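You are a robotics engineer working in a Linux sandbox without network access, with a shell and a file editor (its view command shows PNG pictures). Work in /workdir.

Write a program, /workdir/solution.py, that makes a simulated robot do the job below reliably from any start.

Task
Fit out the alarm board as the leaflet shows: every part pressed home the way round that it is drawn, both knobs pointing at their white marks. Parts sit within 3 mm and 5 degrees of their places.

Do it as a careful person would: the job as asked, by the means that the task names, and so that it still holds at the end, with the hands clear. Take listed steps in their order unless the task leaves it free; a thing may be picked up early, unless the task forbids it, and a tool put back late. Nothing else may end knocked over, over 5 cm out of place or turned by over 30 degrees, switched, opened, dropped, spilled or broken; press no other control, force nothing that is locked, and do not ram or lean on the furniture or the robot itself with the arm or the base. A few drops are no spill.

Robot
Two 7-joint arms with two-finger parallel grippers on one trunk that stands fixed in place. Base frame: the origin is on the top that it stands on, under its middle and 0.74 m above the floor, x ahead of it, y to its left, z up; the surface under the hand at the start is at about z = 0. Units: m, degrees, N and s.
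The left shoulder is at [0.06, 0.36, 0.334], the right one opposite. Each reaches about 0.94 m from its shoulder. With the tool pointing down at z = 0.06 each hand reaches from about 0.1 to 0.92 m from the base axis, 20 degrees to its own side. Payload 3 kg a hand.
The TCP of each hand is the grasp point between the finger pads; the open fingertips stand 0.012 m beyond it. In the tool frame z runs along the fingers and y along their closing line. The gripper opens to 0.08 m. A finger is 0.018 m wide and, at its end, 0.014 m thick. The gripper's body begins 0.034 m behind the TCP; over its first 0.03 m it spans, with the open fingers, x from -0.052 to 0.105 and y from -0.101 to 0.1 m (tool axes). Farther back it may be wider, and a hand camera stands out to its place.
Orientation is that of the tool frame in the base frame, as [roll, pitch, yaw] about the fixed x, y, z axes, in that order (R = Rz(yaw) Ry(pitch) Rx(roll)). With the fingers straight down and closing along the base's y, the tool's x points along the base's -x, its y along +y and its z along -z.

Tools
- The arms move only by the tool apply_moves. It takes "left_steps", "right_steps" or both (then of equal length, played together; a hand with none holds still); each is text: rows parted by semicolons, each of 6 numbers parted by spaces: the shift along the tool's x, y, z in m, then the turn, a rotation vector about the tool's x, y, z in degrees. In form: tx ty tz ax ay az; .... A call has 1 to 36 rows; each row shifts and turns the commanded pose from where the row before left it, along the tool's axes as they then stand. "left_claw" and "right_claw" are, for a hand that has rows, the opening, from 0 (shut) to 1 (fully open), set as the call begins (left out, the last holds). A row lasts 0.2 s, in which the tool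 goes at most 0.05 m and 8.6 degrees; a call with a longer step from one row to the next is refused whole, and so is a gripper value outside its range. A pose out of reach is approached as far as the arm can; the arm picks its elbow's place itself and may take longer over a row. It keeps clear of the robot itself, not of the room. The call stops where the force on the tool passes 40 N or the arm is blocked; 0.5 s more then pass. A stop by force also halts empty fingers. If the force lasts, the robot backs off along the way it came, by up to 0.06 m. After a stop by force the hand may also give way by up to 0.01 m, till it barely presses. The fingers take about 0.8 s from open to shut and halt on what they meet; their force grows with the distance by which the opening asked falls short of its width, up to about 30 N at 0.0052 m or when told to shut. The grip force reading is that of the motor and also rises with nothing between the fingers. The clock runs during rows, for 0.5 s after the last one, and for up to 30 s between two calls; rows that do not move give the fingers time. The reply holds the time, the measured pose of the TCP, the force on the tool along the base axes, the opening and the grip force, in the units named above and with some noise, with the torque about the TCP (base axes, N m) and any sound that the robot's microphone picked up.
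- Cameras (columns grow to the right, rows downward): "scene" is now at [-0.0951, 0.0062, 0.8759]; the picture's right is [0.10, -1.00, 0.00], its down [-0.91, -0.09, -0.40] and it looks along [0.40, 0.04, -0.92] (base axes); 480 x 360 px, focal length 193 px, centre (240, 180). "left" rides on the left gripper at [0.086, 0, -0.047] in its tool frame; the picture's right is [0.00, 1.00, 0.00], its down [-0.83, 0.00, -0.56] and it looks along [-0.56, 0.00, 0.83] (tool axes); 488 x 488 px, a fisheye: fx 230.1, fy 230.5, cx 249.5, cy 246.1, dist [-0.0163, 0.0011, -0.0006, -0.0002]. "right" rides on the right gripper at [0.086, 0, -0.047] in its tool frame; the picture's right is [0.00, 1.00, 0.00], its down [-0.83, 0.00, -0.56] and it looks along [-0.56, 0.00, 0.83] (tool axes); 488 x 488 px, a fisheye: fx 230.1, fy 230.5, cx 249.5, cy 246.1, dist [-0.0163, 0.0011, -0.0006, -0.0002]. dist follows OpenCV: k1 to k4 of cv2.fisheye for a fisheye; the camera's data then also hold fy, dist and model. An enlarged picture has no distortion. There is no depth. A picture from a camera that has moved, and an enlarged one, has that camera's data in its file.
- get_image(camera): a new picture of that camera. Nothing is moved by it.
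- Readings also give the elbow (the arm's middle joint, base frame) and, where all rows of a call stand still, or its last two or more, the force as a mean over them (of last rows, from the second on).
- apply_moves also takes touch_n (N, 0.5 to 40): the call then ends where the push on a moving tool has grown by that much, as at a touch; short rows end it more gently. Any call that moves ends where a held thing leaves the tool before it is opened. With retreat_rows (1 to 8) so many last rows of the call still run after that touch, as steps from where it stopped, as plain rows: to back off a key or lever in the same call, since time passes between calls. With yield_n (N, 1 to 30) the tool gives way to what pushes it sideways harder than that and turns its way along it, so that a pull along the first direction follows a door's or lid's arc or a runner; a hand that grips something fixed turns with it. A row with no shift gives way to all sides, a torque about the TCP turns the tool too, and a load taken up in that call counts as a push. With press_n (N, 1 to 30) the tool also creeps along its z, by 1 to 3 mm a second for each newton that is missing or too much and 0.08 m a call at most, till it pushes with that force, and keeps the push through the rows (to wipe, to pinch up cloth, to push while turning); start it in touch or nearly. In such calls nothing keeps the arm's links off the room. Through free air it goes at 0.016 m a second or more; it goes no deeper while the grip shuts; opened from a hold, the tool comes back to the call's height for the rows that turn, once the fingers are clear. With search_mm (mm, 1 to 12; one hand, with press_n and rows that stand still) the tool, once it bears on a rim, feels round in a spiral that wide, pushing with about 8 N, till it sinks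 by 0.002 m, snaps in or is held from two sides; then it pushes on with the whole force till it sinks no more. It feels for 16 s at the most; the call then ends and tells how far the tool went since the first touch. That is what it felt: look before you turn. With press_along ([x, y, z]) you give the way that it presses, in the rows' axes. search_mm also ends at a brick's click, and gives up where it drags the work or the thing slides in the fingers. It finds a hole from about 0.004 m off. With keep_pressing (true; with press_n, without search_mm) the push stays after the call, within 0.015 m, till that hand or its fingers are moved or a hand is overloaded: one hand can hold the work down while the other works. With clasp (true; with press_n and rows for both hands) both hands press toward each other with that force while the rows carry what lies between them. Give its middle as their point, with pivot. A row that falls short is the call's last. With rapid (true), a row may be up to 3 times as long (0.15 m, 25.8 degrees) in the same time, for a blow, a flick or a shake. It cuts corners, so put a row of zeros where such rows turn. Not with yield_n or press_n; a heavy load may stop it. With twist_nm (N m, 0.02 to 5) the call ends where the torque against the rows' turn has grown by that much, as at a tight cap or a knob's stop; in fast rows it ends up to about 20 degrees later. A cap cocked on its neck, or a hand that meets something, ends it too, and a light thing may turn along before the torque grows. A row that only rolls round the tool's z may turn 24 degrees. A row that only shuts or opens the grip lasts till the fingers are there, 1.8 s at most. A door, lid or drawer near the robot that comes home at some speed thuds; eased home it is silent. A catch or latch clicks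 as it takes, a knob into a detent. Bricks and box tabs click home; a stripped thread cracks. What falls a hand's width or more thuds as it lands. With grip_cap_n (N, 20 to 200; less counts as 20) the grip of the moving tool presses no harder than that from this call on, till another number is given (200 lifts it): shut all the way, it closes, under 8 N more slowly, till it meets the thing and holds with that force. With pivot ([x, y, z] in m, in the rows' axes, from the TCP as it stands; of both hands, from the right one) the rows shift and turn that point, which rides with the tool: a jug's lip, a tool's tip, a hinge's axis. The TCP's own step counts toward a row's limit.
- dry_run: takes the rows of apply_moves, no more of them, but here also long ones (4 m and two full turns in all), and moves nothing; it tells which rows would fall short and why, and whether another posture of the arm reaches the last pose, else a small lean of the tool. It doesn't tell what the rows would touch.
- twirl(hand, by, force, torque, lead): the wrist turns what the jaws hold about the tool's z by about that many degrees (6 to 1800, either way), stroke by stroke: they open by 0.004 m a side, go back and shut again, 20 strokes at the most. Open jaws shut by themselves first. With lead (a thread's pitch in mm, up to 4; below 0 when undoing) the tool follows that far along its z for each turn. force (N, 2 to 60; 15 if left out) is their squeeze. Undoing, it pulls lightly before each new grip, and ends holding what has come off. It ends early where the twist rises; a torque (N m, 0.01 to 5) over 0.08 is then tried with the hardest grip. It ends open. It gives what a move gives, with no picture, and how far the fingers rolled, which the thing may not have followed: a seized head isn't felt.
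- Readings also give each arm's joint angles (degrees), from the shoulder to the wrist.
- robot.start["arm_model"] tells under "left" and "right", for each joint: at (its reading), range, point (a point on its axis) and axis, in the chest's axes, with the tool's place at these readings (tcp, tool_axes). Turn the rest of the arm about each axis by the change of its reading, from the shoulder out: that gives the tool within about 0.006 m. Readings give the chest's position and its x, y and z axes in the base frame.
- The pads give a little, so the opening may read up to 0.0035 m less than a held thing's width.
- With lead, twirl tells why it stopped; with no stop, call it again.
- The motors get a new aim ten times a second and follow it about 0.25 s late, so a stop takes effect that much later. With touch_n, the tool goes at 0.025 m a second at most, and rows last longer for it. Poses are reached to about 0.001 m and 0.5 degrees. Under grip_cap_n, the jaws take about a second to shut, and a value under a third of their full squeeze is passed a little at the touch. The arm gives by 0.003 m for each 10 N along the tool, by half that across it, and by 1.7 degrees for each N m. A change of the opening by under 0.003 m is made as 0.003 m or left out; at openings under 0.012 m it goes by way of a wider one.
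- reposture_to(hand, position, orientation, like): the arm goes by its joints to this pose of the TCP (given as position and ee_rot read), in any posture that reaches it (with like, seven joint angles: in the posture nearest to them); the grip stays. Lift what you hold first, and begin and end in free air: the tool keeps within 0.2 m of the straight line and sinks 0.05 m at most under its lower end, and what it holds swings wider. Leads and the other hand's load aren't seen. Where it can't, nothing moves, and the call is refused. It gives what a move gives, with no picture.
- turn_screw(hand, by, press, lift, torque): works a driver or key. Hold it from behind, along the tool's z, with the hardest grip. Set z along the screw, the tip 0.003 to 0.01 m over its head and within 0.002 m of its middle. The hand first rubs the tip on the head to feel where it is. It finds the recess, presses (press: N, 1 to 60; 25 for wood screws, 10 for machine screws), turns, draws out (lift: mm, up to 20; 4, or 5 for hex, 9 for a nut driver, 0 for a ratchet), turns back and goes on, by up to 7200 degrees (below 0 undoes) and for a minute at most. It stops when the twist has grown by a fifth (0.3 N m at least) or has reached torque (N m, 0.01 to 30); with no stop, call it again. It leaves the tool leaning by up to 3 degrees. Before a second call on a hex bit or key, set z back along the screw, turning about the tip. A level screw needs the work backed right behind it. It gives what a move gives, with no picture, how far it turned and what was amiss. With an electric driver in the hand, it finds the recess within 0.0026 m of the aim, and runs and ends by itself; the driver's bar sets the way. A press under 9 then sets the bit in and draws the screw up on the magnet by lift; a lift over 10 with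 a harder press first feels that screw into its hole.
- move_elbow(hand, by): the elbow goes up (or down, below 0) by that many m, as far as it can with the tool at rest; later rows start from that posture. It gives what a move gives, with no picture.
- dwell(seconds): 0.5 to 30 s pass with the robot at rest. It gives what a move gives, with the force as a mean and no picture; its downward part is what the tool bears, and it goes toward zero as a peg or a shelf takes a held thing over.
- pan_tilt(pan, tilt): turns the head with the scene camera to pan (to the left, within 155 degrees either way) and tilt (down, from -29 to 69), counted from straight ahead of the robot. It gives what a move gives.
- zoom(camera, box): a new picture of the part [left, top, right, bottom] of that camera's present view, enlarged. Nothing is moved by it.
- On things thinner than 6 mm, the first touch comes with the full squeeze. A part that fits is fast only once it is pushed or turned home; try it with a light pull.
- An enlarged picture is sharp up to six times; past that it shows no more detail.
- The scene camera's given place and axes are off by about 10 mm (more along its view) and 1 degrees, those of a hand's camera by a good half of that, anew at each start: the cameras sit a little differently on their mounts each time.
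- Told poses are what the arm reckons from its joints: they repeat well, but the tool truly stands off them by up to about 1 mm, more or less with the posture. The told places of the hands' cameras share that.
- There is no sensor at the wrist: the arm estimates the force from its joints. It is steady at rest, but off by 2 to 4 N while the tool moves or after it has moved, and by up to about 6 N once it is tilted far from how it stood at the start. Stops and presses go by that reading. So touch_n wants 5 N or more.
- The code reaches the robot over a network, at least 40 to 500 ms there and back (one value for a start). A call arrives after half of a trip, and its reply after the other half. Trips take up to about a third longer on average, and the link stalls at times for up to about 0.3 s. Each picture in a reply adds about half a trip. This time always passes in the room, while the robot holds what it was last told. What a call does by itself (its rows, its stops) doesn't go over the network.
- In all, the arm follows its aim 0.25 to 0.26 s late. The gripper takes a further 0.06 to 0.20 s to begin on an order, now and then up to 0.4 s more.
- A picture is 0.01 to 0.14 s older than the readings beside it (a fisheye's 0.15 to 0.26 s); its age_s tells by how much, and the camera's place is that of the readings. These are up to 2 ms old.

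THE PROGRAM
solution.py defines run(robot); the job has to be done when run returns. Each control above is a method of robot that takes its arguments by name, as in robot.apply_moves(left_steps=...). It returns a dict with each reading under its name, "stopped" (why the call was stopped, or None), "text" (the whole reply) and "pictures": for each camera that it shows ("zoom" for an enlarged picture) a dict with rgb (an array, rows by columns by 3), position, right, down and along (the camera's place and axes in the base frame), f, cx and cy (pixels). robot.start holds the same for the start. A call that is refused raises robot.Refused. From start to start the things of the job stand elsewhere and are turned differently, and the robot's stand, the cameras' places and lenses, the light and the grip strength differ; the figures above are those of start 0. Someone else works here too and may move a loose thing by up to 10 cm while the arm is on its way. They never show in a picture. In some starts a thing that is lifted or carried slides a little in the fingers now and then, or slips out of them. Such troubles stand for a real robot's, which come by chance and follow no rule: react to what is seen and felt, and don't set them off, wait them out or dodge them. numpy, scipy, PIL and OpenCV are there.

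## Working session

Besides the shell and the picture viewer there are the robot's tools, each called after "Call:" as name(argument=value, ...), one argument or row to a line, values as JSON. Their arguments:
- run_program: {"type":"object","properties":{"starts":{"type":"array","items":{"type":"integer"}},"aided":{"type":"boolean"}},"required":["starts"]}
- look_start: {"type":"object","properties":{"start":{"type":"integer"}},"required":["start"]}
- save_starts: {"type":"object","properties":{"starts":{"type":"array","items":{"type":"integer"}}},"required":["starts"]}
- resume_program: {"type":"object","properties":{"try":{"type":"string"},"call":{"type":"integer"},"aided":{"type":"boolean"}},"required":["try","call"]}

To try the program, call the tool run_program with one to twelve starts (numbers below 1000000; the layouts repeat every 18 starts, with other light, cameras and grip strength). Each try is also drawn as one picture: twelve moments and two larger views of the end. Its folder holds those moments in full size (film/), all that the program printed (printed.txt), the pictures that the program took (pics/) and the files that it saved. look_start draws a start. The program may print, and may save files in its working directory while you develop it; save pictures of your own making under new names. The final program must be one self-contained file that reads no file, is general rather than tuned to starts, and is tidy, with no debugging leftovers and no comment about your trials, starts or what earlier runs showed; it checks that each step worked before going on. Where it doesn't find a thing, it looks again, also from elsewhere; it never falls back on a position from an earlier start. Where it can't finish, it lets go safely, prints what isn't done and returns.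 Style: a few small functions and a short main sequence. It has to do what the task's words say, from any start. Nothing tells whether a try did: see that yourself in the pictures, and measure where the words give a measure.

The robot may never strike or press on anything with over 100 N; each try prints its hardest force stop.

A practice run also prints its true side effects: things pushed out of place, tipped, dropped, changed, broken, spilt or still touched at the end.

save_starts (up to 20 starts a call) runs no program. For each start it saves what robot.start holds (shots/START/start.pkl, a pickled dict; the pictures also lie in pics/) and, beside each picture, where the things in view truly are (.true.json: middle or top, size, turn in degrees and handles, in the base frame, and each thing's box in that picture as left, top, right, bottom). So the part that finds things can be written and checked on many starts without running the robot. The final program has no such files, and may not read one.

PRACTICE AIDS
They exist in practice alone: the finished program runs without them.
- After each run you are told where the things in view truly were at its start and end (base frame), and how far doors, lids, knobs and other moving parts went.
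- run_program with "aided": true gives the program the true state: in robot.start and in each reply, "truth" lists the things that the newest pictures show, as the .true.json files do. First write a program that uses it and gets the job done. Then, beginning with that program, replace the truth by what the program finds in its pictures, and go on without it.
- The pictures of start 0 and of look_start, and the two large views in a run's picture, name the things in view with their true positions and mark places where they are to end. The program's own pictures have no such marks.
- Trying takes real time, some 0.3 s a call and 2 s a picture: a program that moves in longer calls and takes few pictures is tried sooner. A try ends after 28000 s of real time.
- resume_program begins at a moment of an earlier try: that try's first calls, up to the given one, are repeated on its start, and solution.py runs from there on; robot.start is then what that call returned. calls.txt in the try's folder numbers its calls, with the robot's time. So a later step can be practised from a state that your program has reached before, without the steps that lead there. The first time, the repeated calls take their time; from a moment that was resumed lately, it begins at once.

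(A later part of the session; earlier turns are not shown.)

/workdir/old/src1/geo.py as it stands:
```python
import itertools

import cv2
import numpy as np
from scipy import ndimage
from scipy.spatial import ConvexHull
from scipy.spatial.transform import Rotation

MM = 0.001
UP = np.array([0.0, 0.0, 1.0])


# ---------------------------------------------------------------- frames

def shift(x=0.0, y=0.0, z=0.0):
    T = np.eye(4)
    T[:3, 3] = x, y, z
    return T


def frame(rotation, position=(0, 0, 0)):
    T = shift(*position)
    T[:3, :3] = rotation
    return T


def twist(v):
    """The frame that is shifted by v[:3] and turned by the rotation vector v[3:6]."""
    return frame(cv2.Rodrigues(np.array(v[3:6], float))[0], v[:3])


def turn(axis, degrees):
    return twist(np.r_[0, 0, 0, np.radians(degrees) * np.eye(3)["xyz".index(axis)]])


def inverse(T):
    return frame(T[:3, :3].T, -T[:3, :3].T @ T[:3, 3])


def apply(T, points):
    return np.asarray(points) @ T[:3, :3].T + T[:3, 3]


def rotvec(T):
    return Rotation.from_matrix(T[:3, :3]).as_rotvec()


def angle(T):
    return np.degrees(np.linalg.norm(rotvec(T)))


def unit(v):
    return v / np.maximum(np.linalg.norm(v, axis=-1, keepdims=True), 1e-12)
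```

```bash
cd /workdir && cat src/geo.py src/shape.py src/models.py src/world.py
```

```text
import contextlib
import functools
import itertools

import cv2
import numpy as np
from scipy import ndimage
from scipy.optimize import least_squares
from scipy.spatial import ConvexHull
from scipy.spatial.transform import Rotation

MM = 0.001
UP = np.array([0.0, 0.0, 1.0])


# ---------------------------------------------------------------- frames

def shift(x=0.0, y=0.0, z=0.0):
    T = np.eye(4)
    T[:3, 3] = x, y, z
    return T


def frame(rotation, position=(0, 0, 0)):
    T = shift(*position)
    T[:3, :3] = rotation
    return T


def twist(v):
    """The frame that is shifted by v[:3] and turned by the rotation vector v[3:6]."""
    return frame(cv2.Rodrigues(np.array(v[3:6], float))[0], v[:3])


def turn(axis, degrees):
    return twist(np.r_[0, 0, 0, np.radians(degrees) * np.eye(3)["xyz".index(axis)]])


def inverse(T):
    return frame(T[:3, :3].T, -T[:3, :3].T @ T[:3, 3])


def apply(T, points):
    return np.asarray(points) @ T[:3, :3].T + T[:3, 3]


def rotvec(T):
    return Rotation.from_matrix(T[:3, :3]).as_rotvec()


def angle(T):
    return np.degrees(np.linalg.norm(rotvec(T)))


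def distance(A, B):
    return np.linalg.norm(A[:3, 3] - B[:3, 3])


def unit(v):
    return v / np.maximum(np.linalg.norm(v, axis=-1, keepdims=True), 1e-12)


def chain(*choices):
    """Every product of one (frame, cost) pair from each list: the frames, and the sums of their costs."""
    frames, costs = np.eye(4)[None], np.zeros(1)
    for pairs in choices:
        more, extra = map(np.array, zip(*pairs))
        frames, costs = (frames[:, None] @ more).reshape(-1, 4, 4), (costs[:, None] + extra).ravel()
    return frames, costs


def slant(tools):
    """How far tools lean from pointing straight down, in degrees."""
    return np.degrees(np.arccos(np.clip(-tools[..., 2, 2], -1, 1)))


def level(T):
    """The frame put flat on the table."""
    return shift(*T[:2, 3]) @ turn("z", np.degrees(np.arctan2(T[1, 0], T[0, 0])))


def metric(spread):
    """Three lengths in mm and three angles in degrees, as metres and radians."""
    return np.array(spread) * np.repeat([MM, np.pi / 180], 3)


DOWN = turn("y", 180)
from geo import *
# ---------------------------------------------------------------- shapes

# The hue of each vivid colour and its spread, in degrees, and the span of warmth of each pale tint.
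HUES = {"red": (-28, 14), "rust": (-17, 14), "orange": (0, 12), "yellow": (16, 11), "lime": (40, 14),
        "green": (92, 18), "board": (108, 18), "blue": (190, 22)}
TINTS = {"table": (-0.07, 0.06), "grey": (0.06, 0.18), "beige": (0.18, 0.45)}
COLOURS = ["black", "pale", *TINTS, *HUES, "cloth"]


def box(colour, length, width, low, high, x=0.0, y=0.0, bevel=0.0):
    """A box with bevelled edges, in mm."""
    half = np.array([length, width, high - low]) / 2
    corners = [np.array(signs) * (half - bevel * (1 - np.eye(3)[k]))
               for signs in itertools.product((-1, 1), repeat=3) for k in range(3 if bevel else 1)]
    return colour, (np.array(corners) + [x, y, (low + high) / 2]) * MM


def hull(*solids):
    return solids[0][0], np.concatenate([points for _, points in solids])


def lathe(colour, profile, x=0.0, y=0.0, sides=24):
    """A round body from (radius, height) pairs, in mm."""
    around = np.arange(sides) * 2 * np.pi / sides
    return colour, np.array([[x + r * np.cos(a), y + r * np.sin(a), z] for r, z in profile for a in around]) * MM


def walls(colour, length, width, low, high, x=0.0, y=0.0, thick=2.5, chamfer=0.7):
    """Four walls around an opening that is chamfered at the top, in mm."""
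    section = [(0, low), (thick, low), (thick, high - chamfer), (thick - chamfer, high), (0, high)]
    corners = [(1, 1), (-1, 1), (-1, -1), (1, -1)]
    return [(colour, np.array([[x + a * (length / 2 - inset), y + b * (width / 2 - inset), z]
                               for a, b in (corners[k], corners[k - 1]) for inset, z in section]) * MM) for k in range(4)]


class Shape:
    """A rigid thing made of coloured convex solids, the first few of which may have no clear edges."""

    def __init__(self, solids, step=0.8 * MM, rounded=0):
        self.solids, self.patterns = solids, {}
        self.colours = np.array([COLOURS.index(colour) for colour, _ in solids])
        self.corners = np.concatenate([points for _, points in solids])
        self.centre = (self.corners.min(0) + self.corners.max(0)) / 2
        self.radius = np.linalg.norm(self.corners - self.centre, axis=1).max()
        self.planes, self.bounds, edges = [], [], []
        for number, (_, points) in enumerate(solids):
            faces = ConvexHull(points)
            self.planes.append(np.unique(faces.equations.round(7), axis=0))
            self.bounds.append((points.mean(0), np.linalg.norm(points - points.mean(0), axis=1).max()))
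            for i, k in itertools.product(range(faces.nsimplex), range(3)):
                normals = faces.equations[[i, faces.neighbors[i, k]], :3]
                if number >= rounded and i < faces.neighbors[i, k] and normals[0] @ normals[1] < 0.9999:
                    a, b = points[np.delete(faces.simplices[i], k)]
                    count = max(1, int(np.linalg.norm(b - a) / step))
                    edges += [[a + (b - a) * (j + 0.5) / count, (b - a) / count, *normals] for j in range(count)]
        self.edges = np.array(edges)

    def cast(self, origin, rays):
        """How far along each ray the shape is met, and the colour there (-1 for a miss)."""
        depth, colour = np.full(len(rays), np.inf), np.full(len(rays), -1)
        directions = unit(rays)
        for planes, (middle, radius), own in zip(self.planes, self.bounds, self.colours):
            offset = middle - origin
            near = np.flatnonzero(offset @ offset - (directions @ offset) ** 2 < radius ** 2)
            if len(near):
                slope = planes[:, :3] @ rays[near].T + 1e-12
                reach = -(planes[:, :3] @ origin + planes[:, 3])[:, None] / slope
                enter = np.where(slope < 0, reach, 0).max(0)
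                hit = (enter < np.where(slope > 0, reach, np.inf).min(0)) & (enter < depth[near])
                depth[near[hit]], colour[near[hit]] = enter[hit], own
        return depth, colour

    def pattern(self, direction):
        """Points, colours and weights that tell the shape from a direction: for each colour, in it and around it."""
        if direction not in self.patterns:
            toward, step = unit(np.array(direction, float)), max(0.6 * MM, self.radius / 60)
            span = np.arange(-self.radius - 8 * step, self.radius + 8 * step, step)
            sideways = unit(np.cross(toward, [0.37, 0.84, 0.4]))
            rays = (span[:, None, None] * sideways + span[:, None] * np.cross(toward, sideways) - toward).reshape(-1, 3)
            depth, seen = self.cast(self.centre + toward, rays)
            points = self.centre + toward + rays * np.where(seen < 0, 1, depth)[:, None]
            chosen, total = [(points[:6], [0] * 6, [0] * 6)], 1e-6
            for colour in np.unique(seen[seen >= 0]):
                inside = seen == colour
                away = ndimage.distance_transform_edt(~inside.reshape(len(span), -1)).ravel()
                around = [mask for mask in (~inside & (seen >= 0) & (away < 5.5), (seen < 0) & (away < 9) & (COLOURS[colour] != "pale"))
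                          if mask.sum() > 0.1 * inside.sum()]
                if inside.sum() > 5 and around:
                    weight = inside.sum() ** 0.6 * (0.5 if COLOURS[colour] == "pale" else 1)
                    total += weight
                    for sign, mask in ((1, inside), *((-1 / len(around), mask) for mask in around)):
                        count = int(96 * abs(sign))
                        index = np.flatnonzero(mask)[(np.arange(count) * 0.618034 % 1 * mask.sum()).astype(int)]
                        chosen.append((points[index], np.full(count, colour), np.full(count, sign * weight / count)))
            points, colours, weights = map(np.concatenate, zip(*chosen))
            self.patterns[direction] = points.astype(np.float32), colours, weights / total
        return self.patterns[direction]
from shape import *
# ---------------------------------------------------------------- the things of the job, in mm

def plug(length, width):
    return hull(box("black", length - 1.6, width - 1.6, 0, 0), box("black", length, width, 0.8, 7))


def plate(colour, length, width, low=7.0, high=8.6):
    return hull(box(colour, length - 1.6, width, low, high), box(colour, length, width - 1.6, low, high))


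def key_top(colour):
    return [hull(box(colour, 16, 16, 0, 11), box(colour, 14, 14, 12, 12)), box("black", 6, 6, -0.05, 0)]


PLUGS = {"memory chip": (33, 11), "controller": (38, 13), "relay": (16, 11), "siren": (12, 12), "display": (44, 14),
         "smoke sensor": (24, 12), "motion sensor": (20, 9), "terminal block": (9, 16)}
BODIES = {
    "memory chip": [box("black", 37, 14, 7, 12, bevel=0.3), lathe("pale", [(2.7, 12), (2.7, 12.05)], -14, sides=12)],
    "controller": [plate("blue", 44.8, 18.8), *(box("black", 38, 2, 8.6, 16.2, 2, y) for y in (-8.3, 8.3)),
                   box("pale", 9.2, 9, 8.6, 13.15, -17.8, bevel=0.5), box("pale", 3.4, 5.9, 8.6, 10.7, 11, bevel=0.3),
                   lathe("black", [(5.35, 8.6), (5.35, 9.3)], sides=4)],
    "relay": [box("blue", 22, 17, 7, 24, bevel=0.4)],
    "siren": [lathe("black", [(11.5, 7), (11.5, 22), (10.5, 23)])],
    "display": [plate("board", 80, 36), box("black", 70.8, 24.9, 8.6, 16.6, bevel=0.3), box("lime", 64, 15.1, 16.6, 16.7),
                box("pale", 40, 2.5, 8.6, 9.4, -18, 15.55)],
    "smoke sensor": [plate("blue", 33, 22), lathe("rust", [(10, 8.6), (10, 13.6)], -5),
                     lathe("pale", [(9.45, 13.6), (9.45, 17.5), (7.4, 23.6)], -5), box("blue", 7, 7, 8.6, 13.6, 11.4, 3, 0.3)],
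    "motion sensor": [plate("board", 33, 25), box("beige", 23, 23, 8.6, 13.6, -4, bevel=0.3),
                      lathe("beige", [(10.5, 13.6), (10.5, 18.6), (9.7, 22), (7.4, 25), (4, 27), (0.2, 27.7)], -4, sides=20),
                      *(box("orange", 6, 6, 8.6, 13.6, 12, y, 0.3) for y in (-5, 5))],
    "terminal block": [box("green", 16, 22, 7, 24, bevel=0.5), *(box("black", 0.1, 4.4, 12.1, 17.6, 8, y) for y in (-7, 0, 7)),
                       *(lathe("pale", [(2.5, 24), (2.5, 24.1)], 0, y, 10) for y in (-7, 0, 7))],
    "knob": [lathe("black", [(10, 0), (10, 14.8), (9.1, 16)]), box("pale", 2.1, 8.6, 16, 16.1, 0, 4.6),
             box("pale", 2, 0.4, 3, 14, 0, 10)],
    "red key": key_top("red"), "yellow key": key_top("yellow"), "green key": key_top("green")}
SHAPES = {name: Shape(solids + ([plug(*PLUGS[name])] if name in PLUGS else [])) for name, solids in BODIES.items()}

# The places on the board in the leaflet's order: the part, and x, y, z of its foot. All parts face as the board does.
PLACES = [("memory chip", -12, -2, 15), ("controller", -68, -2, 15), ("relay", 33, -2, 15), ("siren", 74, -2, 15),
          ("display", -52, 44, 15), ("smoke sensor", 74, 46, 15), ("motion sensor", 24, 46, 15),
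          ("terminal block", 86, -46, 15), ("knob", -78, -46, 21.5), ("knob", -40, -46, 21.5),
          ("red key", -6, -46, 19.5), ("yellow key", 24, -46, 19.5), ("green key", 54, -46, 19.5)]


def mount(name, x, y, low):
    """What a board or tray has for taking a part."""
    if name in PLUGS:
        return walls("black", PLUGS[name][0] + 5.4, PLUGS[name][1] + 5.4, low, low + 8, x, y)
    if name == "knob":
        return [box("pale", 12.4, 12.4, low, 21.5, x, y, 0.3), lathe("pale", [(3, 21.5), (3, 30.3)], x, y, 12),
                box("pale", 2, 6, low, low + 0.1, x, y + 14.5)]
    return [box(name.split()[0], 20.3, 20.3, low, low + 0.1, x, y), box("black", 13.1, 13.1, low, 19, x, y, 0.3),
            box("pale", 5.8, 5.8, 19, 24.3, x, y, 0.2)]


def tray(colour, holders):
    return Shape([box(colour, 220, 280, 0, 5), *walls(colour, 220, 280, 5, 11.6, thick=3.8, chamfer=0),
                  *(solid for name, x, y in holders for solid in mount(name, x, y, 5))], 2 * MM)


def leaning(colour, width, height, x, y, thick=1.0):
    """A patch of the leaflet, which leans back from its lower edge."""
    return colour, apply(turn("x", 63), box(colour, width, height, -thick / 2, thick / 2, x, y)[1])


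BOARD = Shape([box("pale", 212, 152, 0, 12.4, bevel=1.2), box("board", 202, 142, 12.4, 14),
               lathe("pale", [(2.5, 14), (2.5, 14.1)], -35, -2, 12),
               *(solid for name, x, y, _ in PLACES for solid in mount(name, x, y, 14))], 2 * MM, rounded=1)
TRAYS = [tray("beige", [("controller", 52, 0), ("display", 30, 70), ("memory chip", -30, 0), ("relay", -62, 70)]),
         tray("grey", [("smoke sensor", 25, 70), ("motion sensor", -55, 70), ("terminal block", 25, 0), ("siren", -55, 0)])]
LEAFLET = Shape([*(leaning("pale", 420, 12, 0, y) for y in range(6, 300, 12)), leaning("board", 78, 48, -151, 216, 2),
                 leaning("board", 100, 62, -23, 50, 2), leaning("board", 94, 68, 128, 49, 2)], 20 * MM)
TRUNK = Shape([*(lathe("pale", [(85, 0), (85, 400)], 60, y) for y in (-360, 360)), box("black", 120, 70, 0, 120, 5)], 50 * MM)
FINGER = Shape([box("black", 18, 9.5, -5.3, 10.5, 0, 4.25),
                hull(box("pale", 18, 4, 11, 11, 0, 11), box("pale", 19, 6, -6, -6, 0, 12)),
                hull(box("pale", 19, 6, -6, -6, 0, 12), box("pale", 22, 19, -34, -20, 0, 17.5))])

# How many ways round a part looks and fits the same.
SYMMETRY = {"relay": 2, "siren": 4, "red key": 4, "yellow key": 4, "green key": 4}

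# Where parts can be gripped: the closing directions (0 is across y), the width, x and z of the middle of the gripped
# faces, half of their height, and how far the fingers may stand along them from the middle.
ALONG, ACROSS, ROUND = (90, 270), (0, 180), range(0, 360, 15)
KEY_GRIPS = [(ALONG + ACROSS, 16, 0, 6, 5, 0)]
GRIPS = {
    "memory chip": [(ACROSS, 14, 0, 9.5, 2.5, 10), (ALONG, 37, 0, 9.5, 2, 0)],
    "controller": [(ACROSS, 18.8, 0, 11.5, 4.5, 10), (ALONG, 44.8, 0, 7.8, 0.5, 0)],
    "relay": [(ACROSS, 17, 0, 16, 8, 0), (ALONG, 22, 0, 16, 8, 0)],
    "siren": [(ROUND, 23, 0, 15, 7, 0)],
    "display": [(ACROSS, 36, 0, 7.8, 0.8, 24), (ACROSS, 24.9, 0, 13, 3.6, 20), (ALONG, 70.8, 0, 13, 2, 0)],
    "smoke sensor": [(ACROSS, 22, 0, 7.8, 0.8, 6), (ALONG, 33, 0, 7.8, 0.8, 0), (ROUND, 20, -5, 13, 1.5, 0)],
    "motion sensor": [(ACROSS, 25, 0, 7.8, 0.8, 6), (ALONG, 33, 0, 7.8, 0.8, 0), (ROUND, 21, -4, 17.5, 1.5, 0)],
    "terminal block": [(ACROSS, 22, 0, 16, 8, 0), (ALONG, 16, 0, 16, 8, 0)],
    "knob": [(ROUND, 20, 0, 8, 7, 0)], "red key": KEY_GRIPS, "yellow key": KEY_GRIPS, "green key": KEY_GRIPS}
from models import *
# ---------------------------------------------------------------- what stands where, and the room around it

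CORNER, CELLS = np.array([-0.3, -1.1]), np.array([1300, 2200])
GAP = 2.5 * MM


def lattice(x, y, z, step):
    """Points all over a box that is given by its spans in mm."""
    points = np.array(list(itertools.product(*(np.linspace(a, b, int(np.ceil((b - a) / step)) + 1) for a, b in (x, y, z)))))
    return points[((points == points.min(0)) | (points == points.max(0))).any(1)] * MM


FINGER_POINTS = np.r_[lattice((-9, 9), (0, 17.5), (-6, 12), 3), lattice((-11, 11), (3, 23.5), (-14, -6), 5),
                      lattice((-11, 11), (3, 29.5), (-34, -14), 7)]
HAND_POINTS = np.r_[lattice((-20, 20), (-96, 96), (-42, -34), 8), lattice((-26, 26), (-102, 102), (-105, -42), 13),
                    lattice((-51.5, -26), (-16, 16), (-92, -44.5), 8), lattice((26, 96), (-20, 20), (-64, -51), 8),
                    lattice((80, 105), (-20, 20), (-95, -64), 10)]


def finger_points(width):
    """Points all over the fingers, from where they hold something of that width to where they have let go of it."""
    points = FINGER_POINTS + [0, width / 2, 0]
    return np.r_[points, points * [1, -1, 1]]


class Terrain:
    """The height of everything on the table, on a grid of 1 mm."""

    def __init__(self, ground, things):
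        heights = np.zeros_like(ground)
        for points in sorted((apply(pose, points) for shape, pose in things for _, points in shape.solids),
                             key=lambda points: points[:, 2].max()):
            corners = cv2.convexHull(((points[:, :2] - CORNER)[:, ::-1] / MM * 16).astype(np.int32))
            cv2.fillConvexPoly(heights, corners, float(points[:, 2].max()), shift=4)
        self.maps = {0: np.maximum(heights, ground)}
        coarse = cv2.dilate(self.maps[0], np.ones((11, 11), np.uint8))[::10, ::10]
        dome = 0.065 ** 2 - (np.mgrid[-6:7, -6:7] ** 2).sum(0) * 1e-4
        self.under_balls = ndimage.grey_dilation(coarse, footprint=dome > 0, structure=np.sqrt(dome.clip(0)))

    def height(self, points, margin=0):
        """The highest ground within a margin (mm) around points; with a margin below 0, the lowest."""
        if margin not in self.maps:
            disc = cv2.getStructuringElement(cv2.MORPH_ELLIPSE if abs(margin) < 8 else cv2.MORPH_RECT, (2 * abs(margin) + 1,) * 2)
            self.maps[margin] = (cv2.dilate if margin > 0 else cv2.erode)(self.maps[0], disc)
        return self.maps[margin][self.cells(points, 1)]

    def cells(self, points, size):
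        return tuple((((points[..., k] - CORNER[k]) / (size * MM)) + 0.5).astype(int).clip(0, CELLS[k] // size - 1) for k in (0, 1))

    def clearance(self, tools, points, margins):
        """For each margin and each pose of the tool, the least height of points of the hand above the ground."""
        tools, points = np.float32(tools), np.float32(points)
        placed = points @ tools[:, :3, :3].transpose(0, 2, 1) + tools[:, None, :3, 3]
        return np.array([(placed[..., 2] - self.height(placed, margin)).min(-1) for margin in margins])

    def crowding(self, tools, width, costs):
        """Adds to the costs of poses for how tight they are with that width in the hand; infinite where it would touch."""
        costs = costs + np.where(slant(tools) < 60, 0, np.inf)
        for points, margins, heights in ((finger_points(width), (1, 2, 4), (0.3, 0.9, 1.9)), (HAND_POINTS, (5, 12, 25), (1, 3, 3))):
            free = np.flatnonzero(costs < np.inf)
            for rows in np.array_split(free, len(free) // 1000 + 1):
                tight = self.clearance(tools[rows], points, margins) < np.array(heights)[:, None] * MM
                costs[rows] += np.where(tight[0], np.inf, [1.5, 0.5] @ tight[1:])
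        return costs

    def headroom(self, balls):
        """For rows of balls that cover an arm, the least height above the ground."""
        return (balls[..., 2] - self.under_balls[self.cells(balls, 10)]).min(-1)


class Part:
    """A part, its place on the board, and what is known of it."""

    def __init__(self, name, x, y, z):
        self.name, self.shape, self.place = name, SHAPES[name], shift(x * MM, y * MM, z * MM)
        self.pose = self.plugged = None  # where it is; and where on the board, while it is in its socket
        self.pressed = self.done = False
        self.lost_at, self.mirages = None, []  # where it was last, and where it was not, though it seemed to be

    @property
    def middle(self):
        return apply(self.pose, self.shape.centre)


class World:
    """What is known of the table and the things on it."""

    def __init__(self):
        self.parts = [Part(*place) for place in PLACES]
        self.fixtures = {TRUNK: np.eye(4)}
        self.ground = np.zeros(CELLS, np.float32)
        self.bare = np.zeros((0, 3))

    def things(self, without=None):
        """Shapes and poses of all that is known, but for one part or fixture."""
        for part in self.parts:
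            if part.plugged is not None:
                part.pose = self.fixtures[BOARD] @ part.plugged
        return ([(shape, pose) for shape, pose in self.fixtures.items() if shape is not without]
                + [(part.shape, part.pose) for part in self.parts if part.pose is not None and part is not without])

    def terrain(self, without=None):
        return Terrain(self.ground, self.things(without))

    def seats(self, part):
        """The poses in which a part is home."""
        ways = SYMMETRY.get(part.name, 1)
        return np.array([self.fixtures[BOARD] @ part.place @ turn("z", 360 * k / ways) for k in range(ways)])

    def misfit(self, part):
        """How a part lies against the nearest of its seats: aside and too high (m), tipped and turned (degrees)."""
        offset = min((inverse(seat) @ part.pose for seat in self.seats(part)), key=angle)
        turned = 0 if part.name == "siren" else np.degrees(rotvec(offset)[2])
        return np.linalg.norm(offset[:2, 3]), offset[2, 3], slant(offset @ DOWN), turned

    def put(self, part, pose):
        """Notes where a part is. One that is in its socket goes along with the board from now on."""
        part.pose, part.plugged, part.lost_at = pose, None, pose[:3, 3]
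        aside, high, tipped, turned = self.misfit(part)
        if aside < 2.5 * MM and high < 4 * MM and tipped < 8 and (abs(turned) < 20 or part.name == "knob"):
            part.plugged = inverse(self.fixtures[BOARD]) @ pose
```

```bash
cd /workdir && cat src/look.py
```

```text
from arm import *
from search import *
# ---------------------------------------------------------------- finding things

SIDES = np.r_[np.eye(3), -np.eye(3)]
SLANTS = unit(np.array([up for up in itertools.product((-1.0, 0.0, 1.0), repeat=3) if 0 < np.abs(up).sum() < 3]))


class Head:
    """The scene camera."""

    def __init__(self, robot):
        robot.pan_tilt(pan=0, tilt=62)
        self.robot, self.correction, self.calibrated = robot, np.eye(4), False
        self.whole = View(robot.get_image(camera="scene")["pictures"]["scene"], 1.0)
        self.table_colour = self.whole.colour_at(grid((0.14, 0), (0.05, 0.2), 0.01))

    def picture(self, points, zoom):
        """A view of the area that some points span, pieced together from enlarged pictures."""
        pixels, tile = self.whole.correct(self.correction).pixels(points).clip(0, self.whole.size), self.whole.size // zoom
        counts = np.ceil(np.ptp(pixels, axis=0) / tile).astype(int)
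        corner = np.clip((pixels.min(0) + pixels.max(0) - counts * tile) / 2, 0, self.whole.size - counts * tile).astype(int)
        tiles = [[self.robot.zoom(camera="scene", box=np.r_[corner + tile * (i, j), corner + tile * (i + 1, j + 1)].tolist())
                  ["pictures"]["zoom"] for i in range(counts[0])] for j in range(counts[1])]
        rgb = np.vstack([np.hstack([picture["rgb"] for picture in row]) for row in tiles])
        return View({**tiles[0][0], "rgb": rgb}, 0.95).correct(self.correction).balance(self.table_colour)


def map_ground(world, view):
    """Finds the bare table, the walls at its far and right edges, and the cloths on it."""
    spots = grid(CORNER + CELLS * MM / 2, CELLS * MM / 2 - MM, 2 * MM)
    pixels, size = view.pixels(spots), tuple(CELLS // 2)
    table, cloth = (np.uint8(broad((view.resembles(pixels, COLOURS.index(name)) * view.shows(pixels) > 0.5).reshape(size), 3))
                    for name in ("table", "cloth"))
    far, (right, left) = np.flatnonzero(table.sum(1) > 100)[-1], np.flatnonzero(table.sum(0) > 60)[[0, -1]]
    heights = np.where(cloth, np.minimum(0.014 + MM * cv2.distanceTransform(cloth, cv2.DIST_L2, 3), 0.035), 0)
    heights[:, left + 20:], heights[far - 5:], heights[:, :right + 5] = 0.035, 2, 2
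    world.ground = heights.astype(np.float32).repeat(2, 0).repeat(2, 1)
    world.bare = spots[cv2.erode(table, np.ones((9, 9))).ravel() > 0][::20]


def find_fixtures(world, view):
    """Finds the leaflet, the board and the trays."""
    for shape in (LEAFLET, BOARD, *TRAYS):
        middle, reach, yaws = ((0.62, 0), (0.2, 0.45), range(-120, -59, 5)) if shape is LEAFLET else ((0.36, 0), (0.26, 0.6), None)
        found = search(shape, [view], grid(middle, reach, 0.012), [10, 10, 4, 0.3, 0.3, 5], yaws=yaws, most=2500)
        if not found or found[0][1] < 0.3:
            raise Trouble("the leaflet, the board or a tray is not to be seen")
        pose = found[0][0]
        if shape is not LEAFLET:
            poses = [pose, pose @ turn("z", 180)] + ([world.fixtures[shape]] if shape in world.fixtures else [])
            fits = [fit(shape, pose, [view], [8, 8, 5, 0.3, 0.3, 3], blurs=(8, 5, 3, 2)) for pose in poses]
            pose = max(fits, key=lambda pair: pair[1] + match(shape, pair[0][None], [view])[0])[0]
        world.fixtures[shape] = level(pose)
        view.discount(shape, world.fixtures[shape])


def overview(job):
    job.use(None)
    view = job.head.picture(grid((0.45, 0), (0.45, 0.9), 0.15), 2)
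    map_ground(job.world, view)
    find_fixtures(job.world, view)


def refit(world, shape, views, blurs):
    """Fits the board or a tray anew, near where it was. Gives its pose in these views, or None."""
    pose, share = fit(shape, world.fixtures[shape], views, [3, 3, 1, 0.3, 0.3, 1], world.things(without=shape), blurs)
    if share > 0.5:
        world.fixtures[shape] = level(pose)
        return pose


def floor_spots(terrain, middle, reach, step):
    """Spots on the table, the trays and the board."""
    spots = grid(middle, reach, step)
    spots[:, 2] = terrain.height(spots, -8)
    return spots[spots[:, 2] < 0.015]


def glimpses(part, view, spots, others):
    """Places where a view may show a part: how much speaks for each, how well its colours agree, and the pose."""
    shape = part.shape
    for ups, keep in (([UP], 4), (SIDES[SIDES[:, 2] < 1], 5)):
        for pose, _ in search(shape, [view], spots, [3, 3, 3, 15, 15, 15], ups, most=600, keep=keep):
            pose, share = fit(shape, pose, [view], [2, 2, 2, 8, 8, 8], others, (2, 1, 1))
            score = match(shape, pose[None], [view])[0]
            doubt = sum(np.linalg.norm(apply(pose, shape.centre) - spot) < 0.015 for spot in part.mirages)
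            if score * share > 0.22 and doubt < 2:
                weight = score * share * evidence(shape, pose, [view], others) * shape.radius ** 2
                yield min(weight, 3.1e-5) if doubt else weight, score, pose


def find_parts(world, view, parts):
    """Looks for parts all over a view. The clearest are taken first, so that nothing is taken for two parts."""
    for part in parts:
        part.pose = None
    others = world.things(without=TRUNK)
    for shape, pose in others:
        view.discount(shape, pose, *((0.3, False) if shape is BOARD or shape in TRAYS else ()))
    spots = floor_spots(world.terrain(), (0.35, 0), (0.35, 0.75), 4 * MM)
    spots = spots[view.shows(view.pixels(spots))]
    for least in (9e-5, 3e-5):
        found = [(*row, shape) for shape, part in {part.shape: part for part in parts if part.pose is None}.items()
                 for row in glimpses(part, view, spots, others) if row[0] > least]
        for _, score, pose, shape in sorted(found, key=lambda row: -row[0]):
            part = next((part for part in parts if part.shape is shape and part.pose is None), None)
            if part and match(shape, pose[None], [view])[0] > 0.85 * score:
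                part.pose = pose
                view.discount(shape, pose)


def survey(job):
    """Finds everything anew with the scene camera."""
    overview(job)
    world = job.world
    view = job.head.picture(np.r_[grid((0.33, 0), (0.28, 0.6), 0.04)], 6)
    for shape in (BOARD, *TRAYS):
        refit(world, shape, [view], (6, 4, 2, 1.5, 1))
    find_parts(world, view, [part for part in world.parts if part.plugged is None])


def hunt(job, part):
    """Looks for a part with the hands' cameras: first where it was last, on the board and behind the shoulders."""
    world = job.world
    likely = np.array([[0.15, -0.36, 0], [0.15, 0.36, 0]] if part.lost_at is None else [part.lost_at, world.fixtures[BOARD][:3, 3]])
    spots = floor_spots(world.terrain(), (0.36, 0), (0.24, 0.64), 0.16)
    for spot in [*likely, *sorted(spots, key=lambda spot: np.linalg.norm(likely - spot, axis=1).min())]:
        with contextlib.suppress(Trouble):
            find_parts(world, look(job, spot * [1, 1, 0], 0.14, 0.26), [other for other in world.parts if other.pose is None])
        if part.pose is not None:
            return
    part.pose, part.mirages = world.seats(part)[0], []


def look(job, point, radius, away, earlier=(), arms=None):
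    """Brings a hand's camera about that far away from a point, on another side than in earlier views, for a view."""
    tools, costs = [], []
    for lean, sight, farther in itertools.product((0, -20, 20, -40), (10, 30, 45), (1, 1.25, 1.6)):
        spot = job.arms[0].camera[:3, 3] + farther * away * turn("y", -sight)[:3, 2]
        for yaw in range(0, 360, 24):
            tools.append(shift(*point) @ turn("z", yaw) @ turn("y", lean) @ DOWN @ shift(*-spot))
            costs.append(abs(lean) / 60 + abs(sight - lean - 32) / 30 + 2 * (farther - 1))
    tools, terrain = np.array(tools), job.world.terrain()
    sights = unit((tools @ job.arms[0].camera)[:, :3, 3] - point)
    for view in earlier:
        costs += 4 * np.exp(-np.sum((sights - unit(view.pose[:3, 3] - point)) ** 2, 1) / 0.35)
    near, far = terrain.clearance(tools, np.r_[HAND_POINTS, finger_points(0.08)], (25, 45))
    costs += np.where(near < 0.02, np.inf, far < 0.025)
    for _, arm, _, joints in job.choices(arms or job.arms, tools, costs, terrain, Arm.reach)[:3]:
        job.use(arm)
        if arm.width < 0.07:
            arm.grip(0.08)
        with contextlib.suppress(NoWay):
            arm.travel(joints, terrain)
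            return arm.picture(point, radius)
    raise Trouble("no camera gets near enough")


def settle(world, part, views):
    """Finds exactly how a part lies in close views of it. Tells whether it is there."""
    shape, others, terrain = part.shape, world.things(without=part), world.terrain(without=part)
    spots = floor_spots(terrain, part.middle[:2], 0.021, 3 * MM)
    guesses = [part.pose] + [pose for pose, _ in search(shape, views, spots, [3, 3, 3, 15, 15, 15], SLANTS, most=100)]
    rated = []
    for _ in range(2):
        for guess in guesses:
            pose, share = fit(shape, guess, views, [3, 3, 3, 10, 10, 10], others, (2.5, 1.5, 0.8, 0.4, 0.3))
            corners = apply(pose, shape.corners)
            share *= (corners[:, 2] - terrain.height(corners, -4).clip(max=0.014)).min() > -3 * MM
            rated.append((share + evidence(shape, pose, views, others) + 0.05 * pose[2, 2], share, pose))
        rating, share, pose = max(rated, key=lambda row: row[0])
        guesses = nudge(shape, pose, np.outer([1, 2, 3], [0, 0, 0, 0, 0, np.pi / 2]))
    if share < 0.5 or rating < 0.85:
        return False
    world.put(part, pose)
    return True


def examine(job, part):
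    """Looks closely at a part and its surroundings from two sides."""
    world, views = job.world, []
    for _ in range(2):
        views.append(look(job, part.middle, part.shape.radius + 0.04, 0.14, views))
    for shape in (BOARD, *TRAYS):
        if (np.abs(apply(inverse(world.fixtures[shape]), part.middle)) < shape.corners.max(0) + 0.04).all():
            if refit(world, shape, views, (3, 2, 1, 0.5)) is None and part.plugged is not None:
                raise Trouble("the board is not where it was")
    if not settle(world, part, views):
        part.mirages.append(part.middle)
        part.plugged = None
        raise Trouble(f"the {part.name} is not where it was")
    for other in world.parts:
        if other is not part and other.pose is not None and other.plugged is None and np.linalg.norm(other.middle - part.middle) < 0.06:
            settle(world, other, views)
    return views


# ---------------------------------------------------------------- calibration

def sight_board(view, guess):
    """The board's pose in a view of a camera that may sit some way off its told place."""
    poses = [polish(BOARD, guess, [view], [8, 8, 8, 1, 1, 2])[0]]
    poses += [pose for pose, _ in search(BOARD, [view], grid(guess[:2, 3], 0.048, 0.008), [7, 7, 8, 1, 1, 5], keep=2)]
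    fits = [fit(BOARD, pose, [view], [5, 5, 8, 2, 2, 3], blurs=(4, 3, 2, 1, 0.5, 0.3)) for pose in poses]
    pose, share = max(fits, key=lambda pair: pair[1])
    return pose if share > 0.55 else None


def hand_eye(sightings, board):
    """The camera's correction and the board's pose that agree best with (view, points on the board, their pixels)."""
    def poses(x):
        return twist(x[:6]), board @ twist([x[6], x[7], 0, 0, 0, x[8]])

    def misses(x):
        correction, pose = poses(x)
        return np.concatenate([x[:6] / 0.03] + [(view.correct(correction).pixels(apply(pose, points)) - pixels).ravel()
                                                / view.scale / MM for view, points, pixels in sightings])
    result = least_squares(misses, np.zeros(9), loss="soft_l1", f_scale=0.5)
    if result.fun.std() > 0.8:
        raise Trouble("the views of the board do not agree")
    return poses(result.x)


def calibrate_hand(job, arm):
    """Finds where a hand's camera sits from views of the board."""
    world, views, sightings = job.world, [], []
    marks = grid((0, 0), (0.09, 0.045), 0.045, 0.02)
    for x, y, radius, away in [(0, 0, 0.14, 0.24), *((x, y, 0.08, 0.15) for x, y in ((0.04, 0), (-0.04, 0), (0, 0.02), (0, -0.02)))]:
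        view = look(job, apply(world.fixtures[BOARD], [x, y, 0.02]), radius, away, views[1:], [arm])
        if not views:
            arm.table_colour = view.colour_at(world.bare)
            view.balance(arm.table_colour)
        views.append(view)
        pose = sight_board(view, world.fixtures[BOARD])
        if pose is not None:
            pixels = view.pixels(apply(pose, marks))
            sightings.append((view, marks[view.shows(pixels)], pixels[view.shows(pixels)]))
            arm.correction, world.fixtures[BOARD] = hand_eye(sightings, level(pose))
    if len(sightings) < 4:
        raise Trouble("the board is not seen well")


def calibrate_head(job):
    """Finds where the scene camera sits from the board as the hands have seen it."""
    job.use(None)
    board = job.world.fixtures[BOARD]
    pose = sight_board(job.head.picture(grid(board[:2, 3], 0.14, 0.14), 6), board)
    if pose is None:
        raise Trouble("the board is not where it was")
    job.head.correction, job.head.calibrated = board @ inverse(pose) @ job.head.correction, True
```

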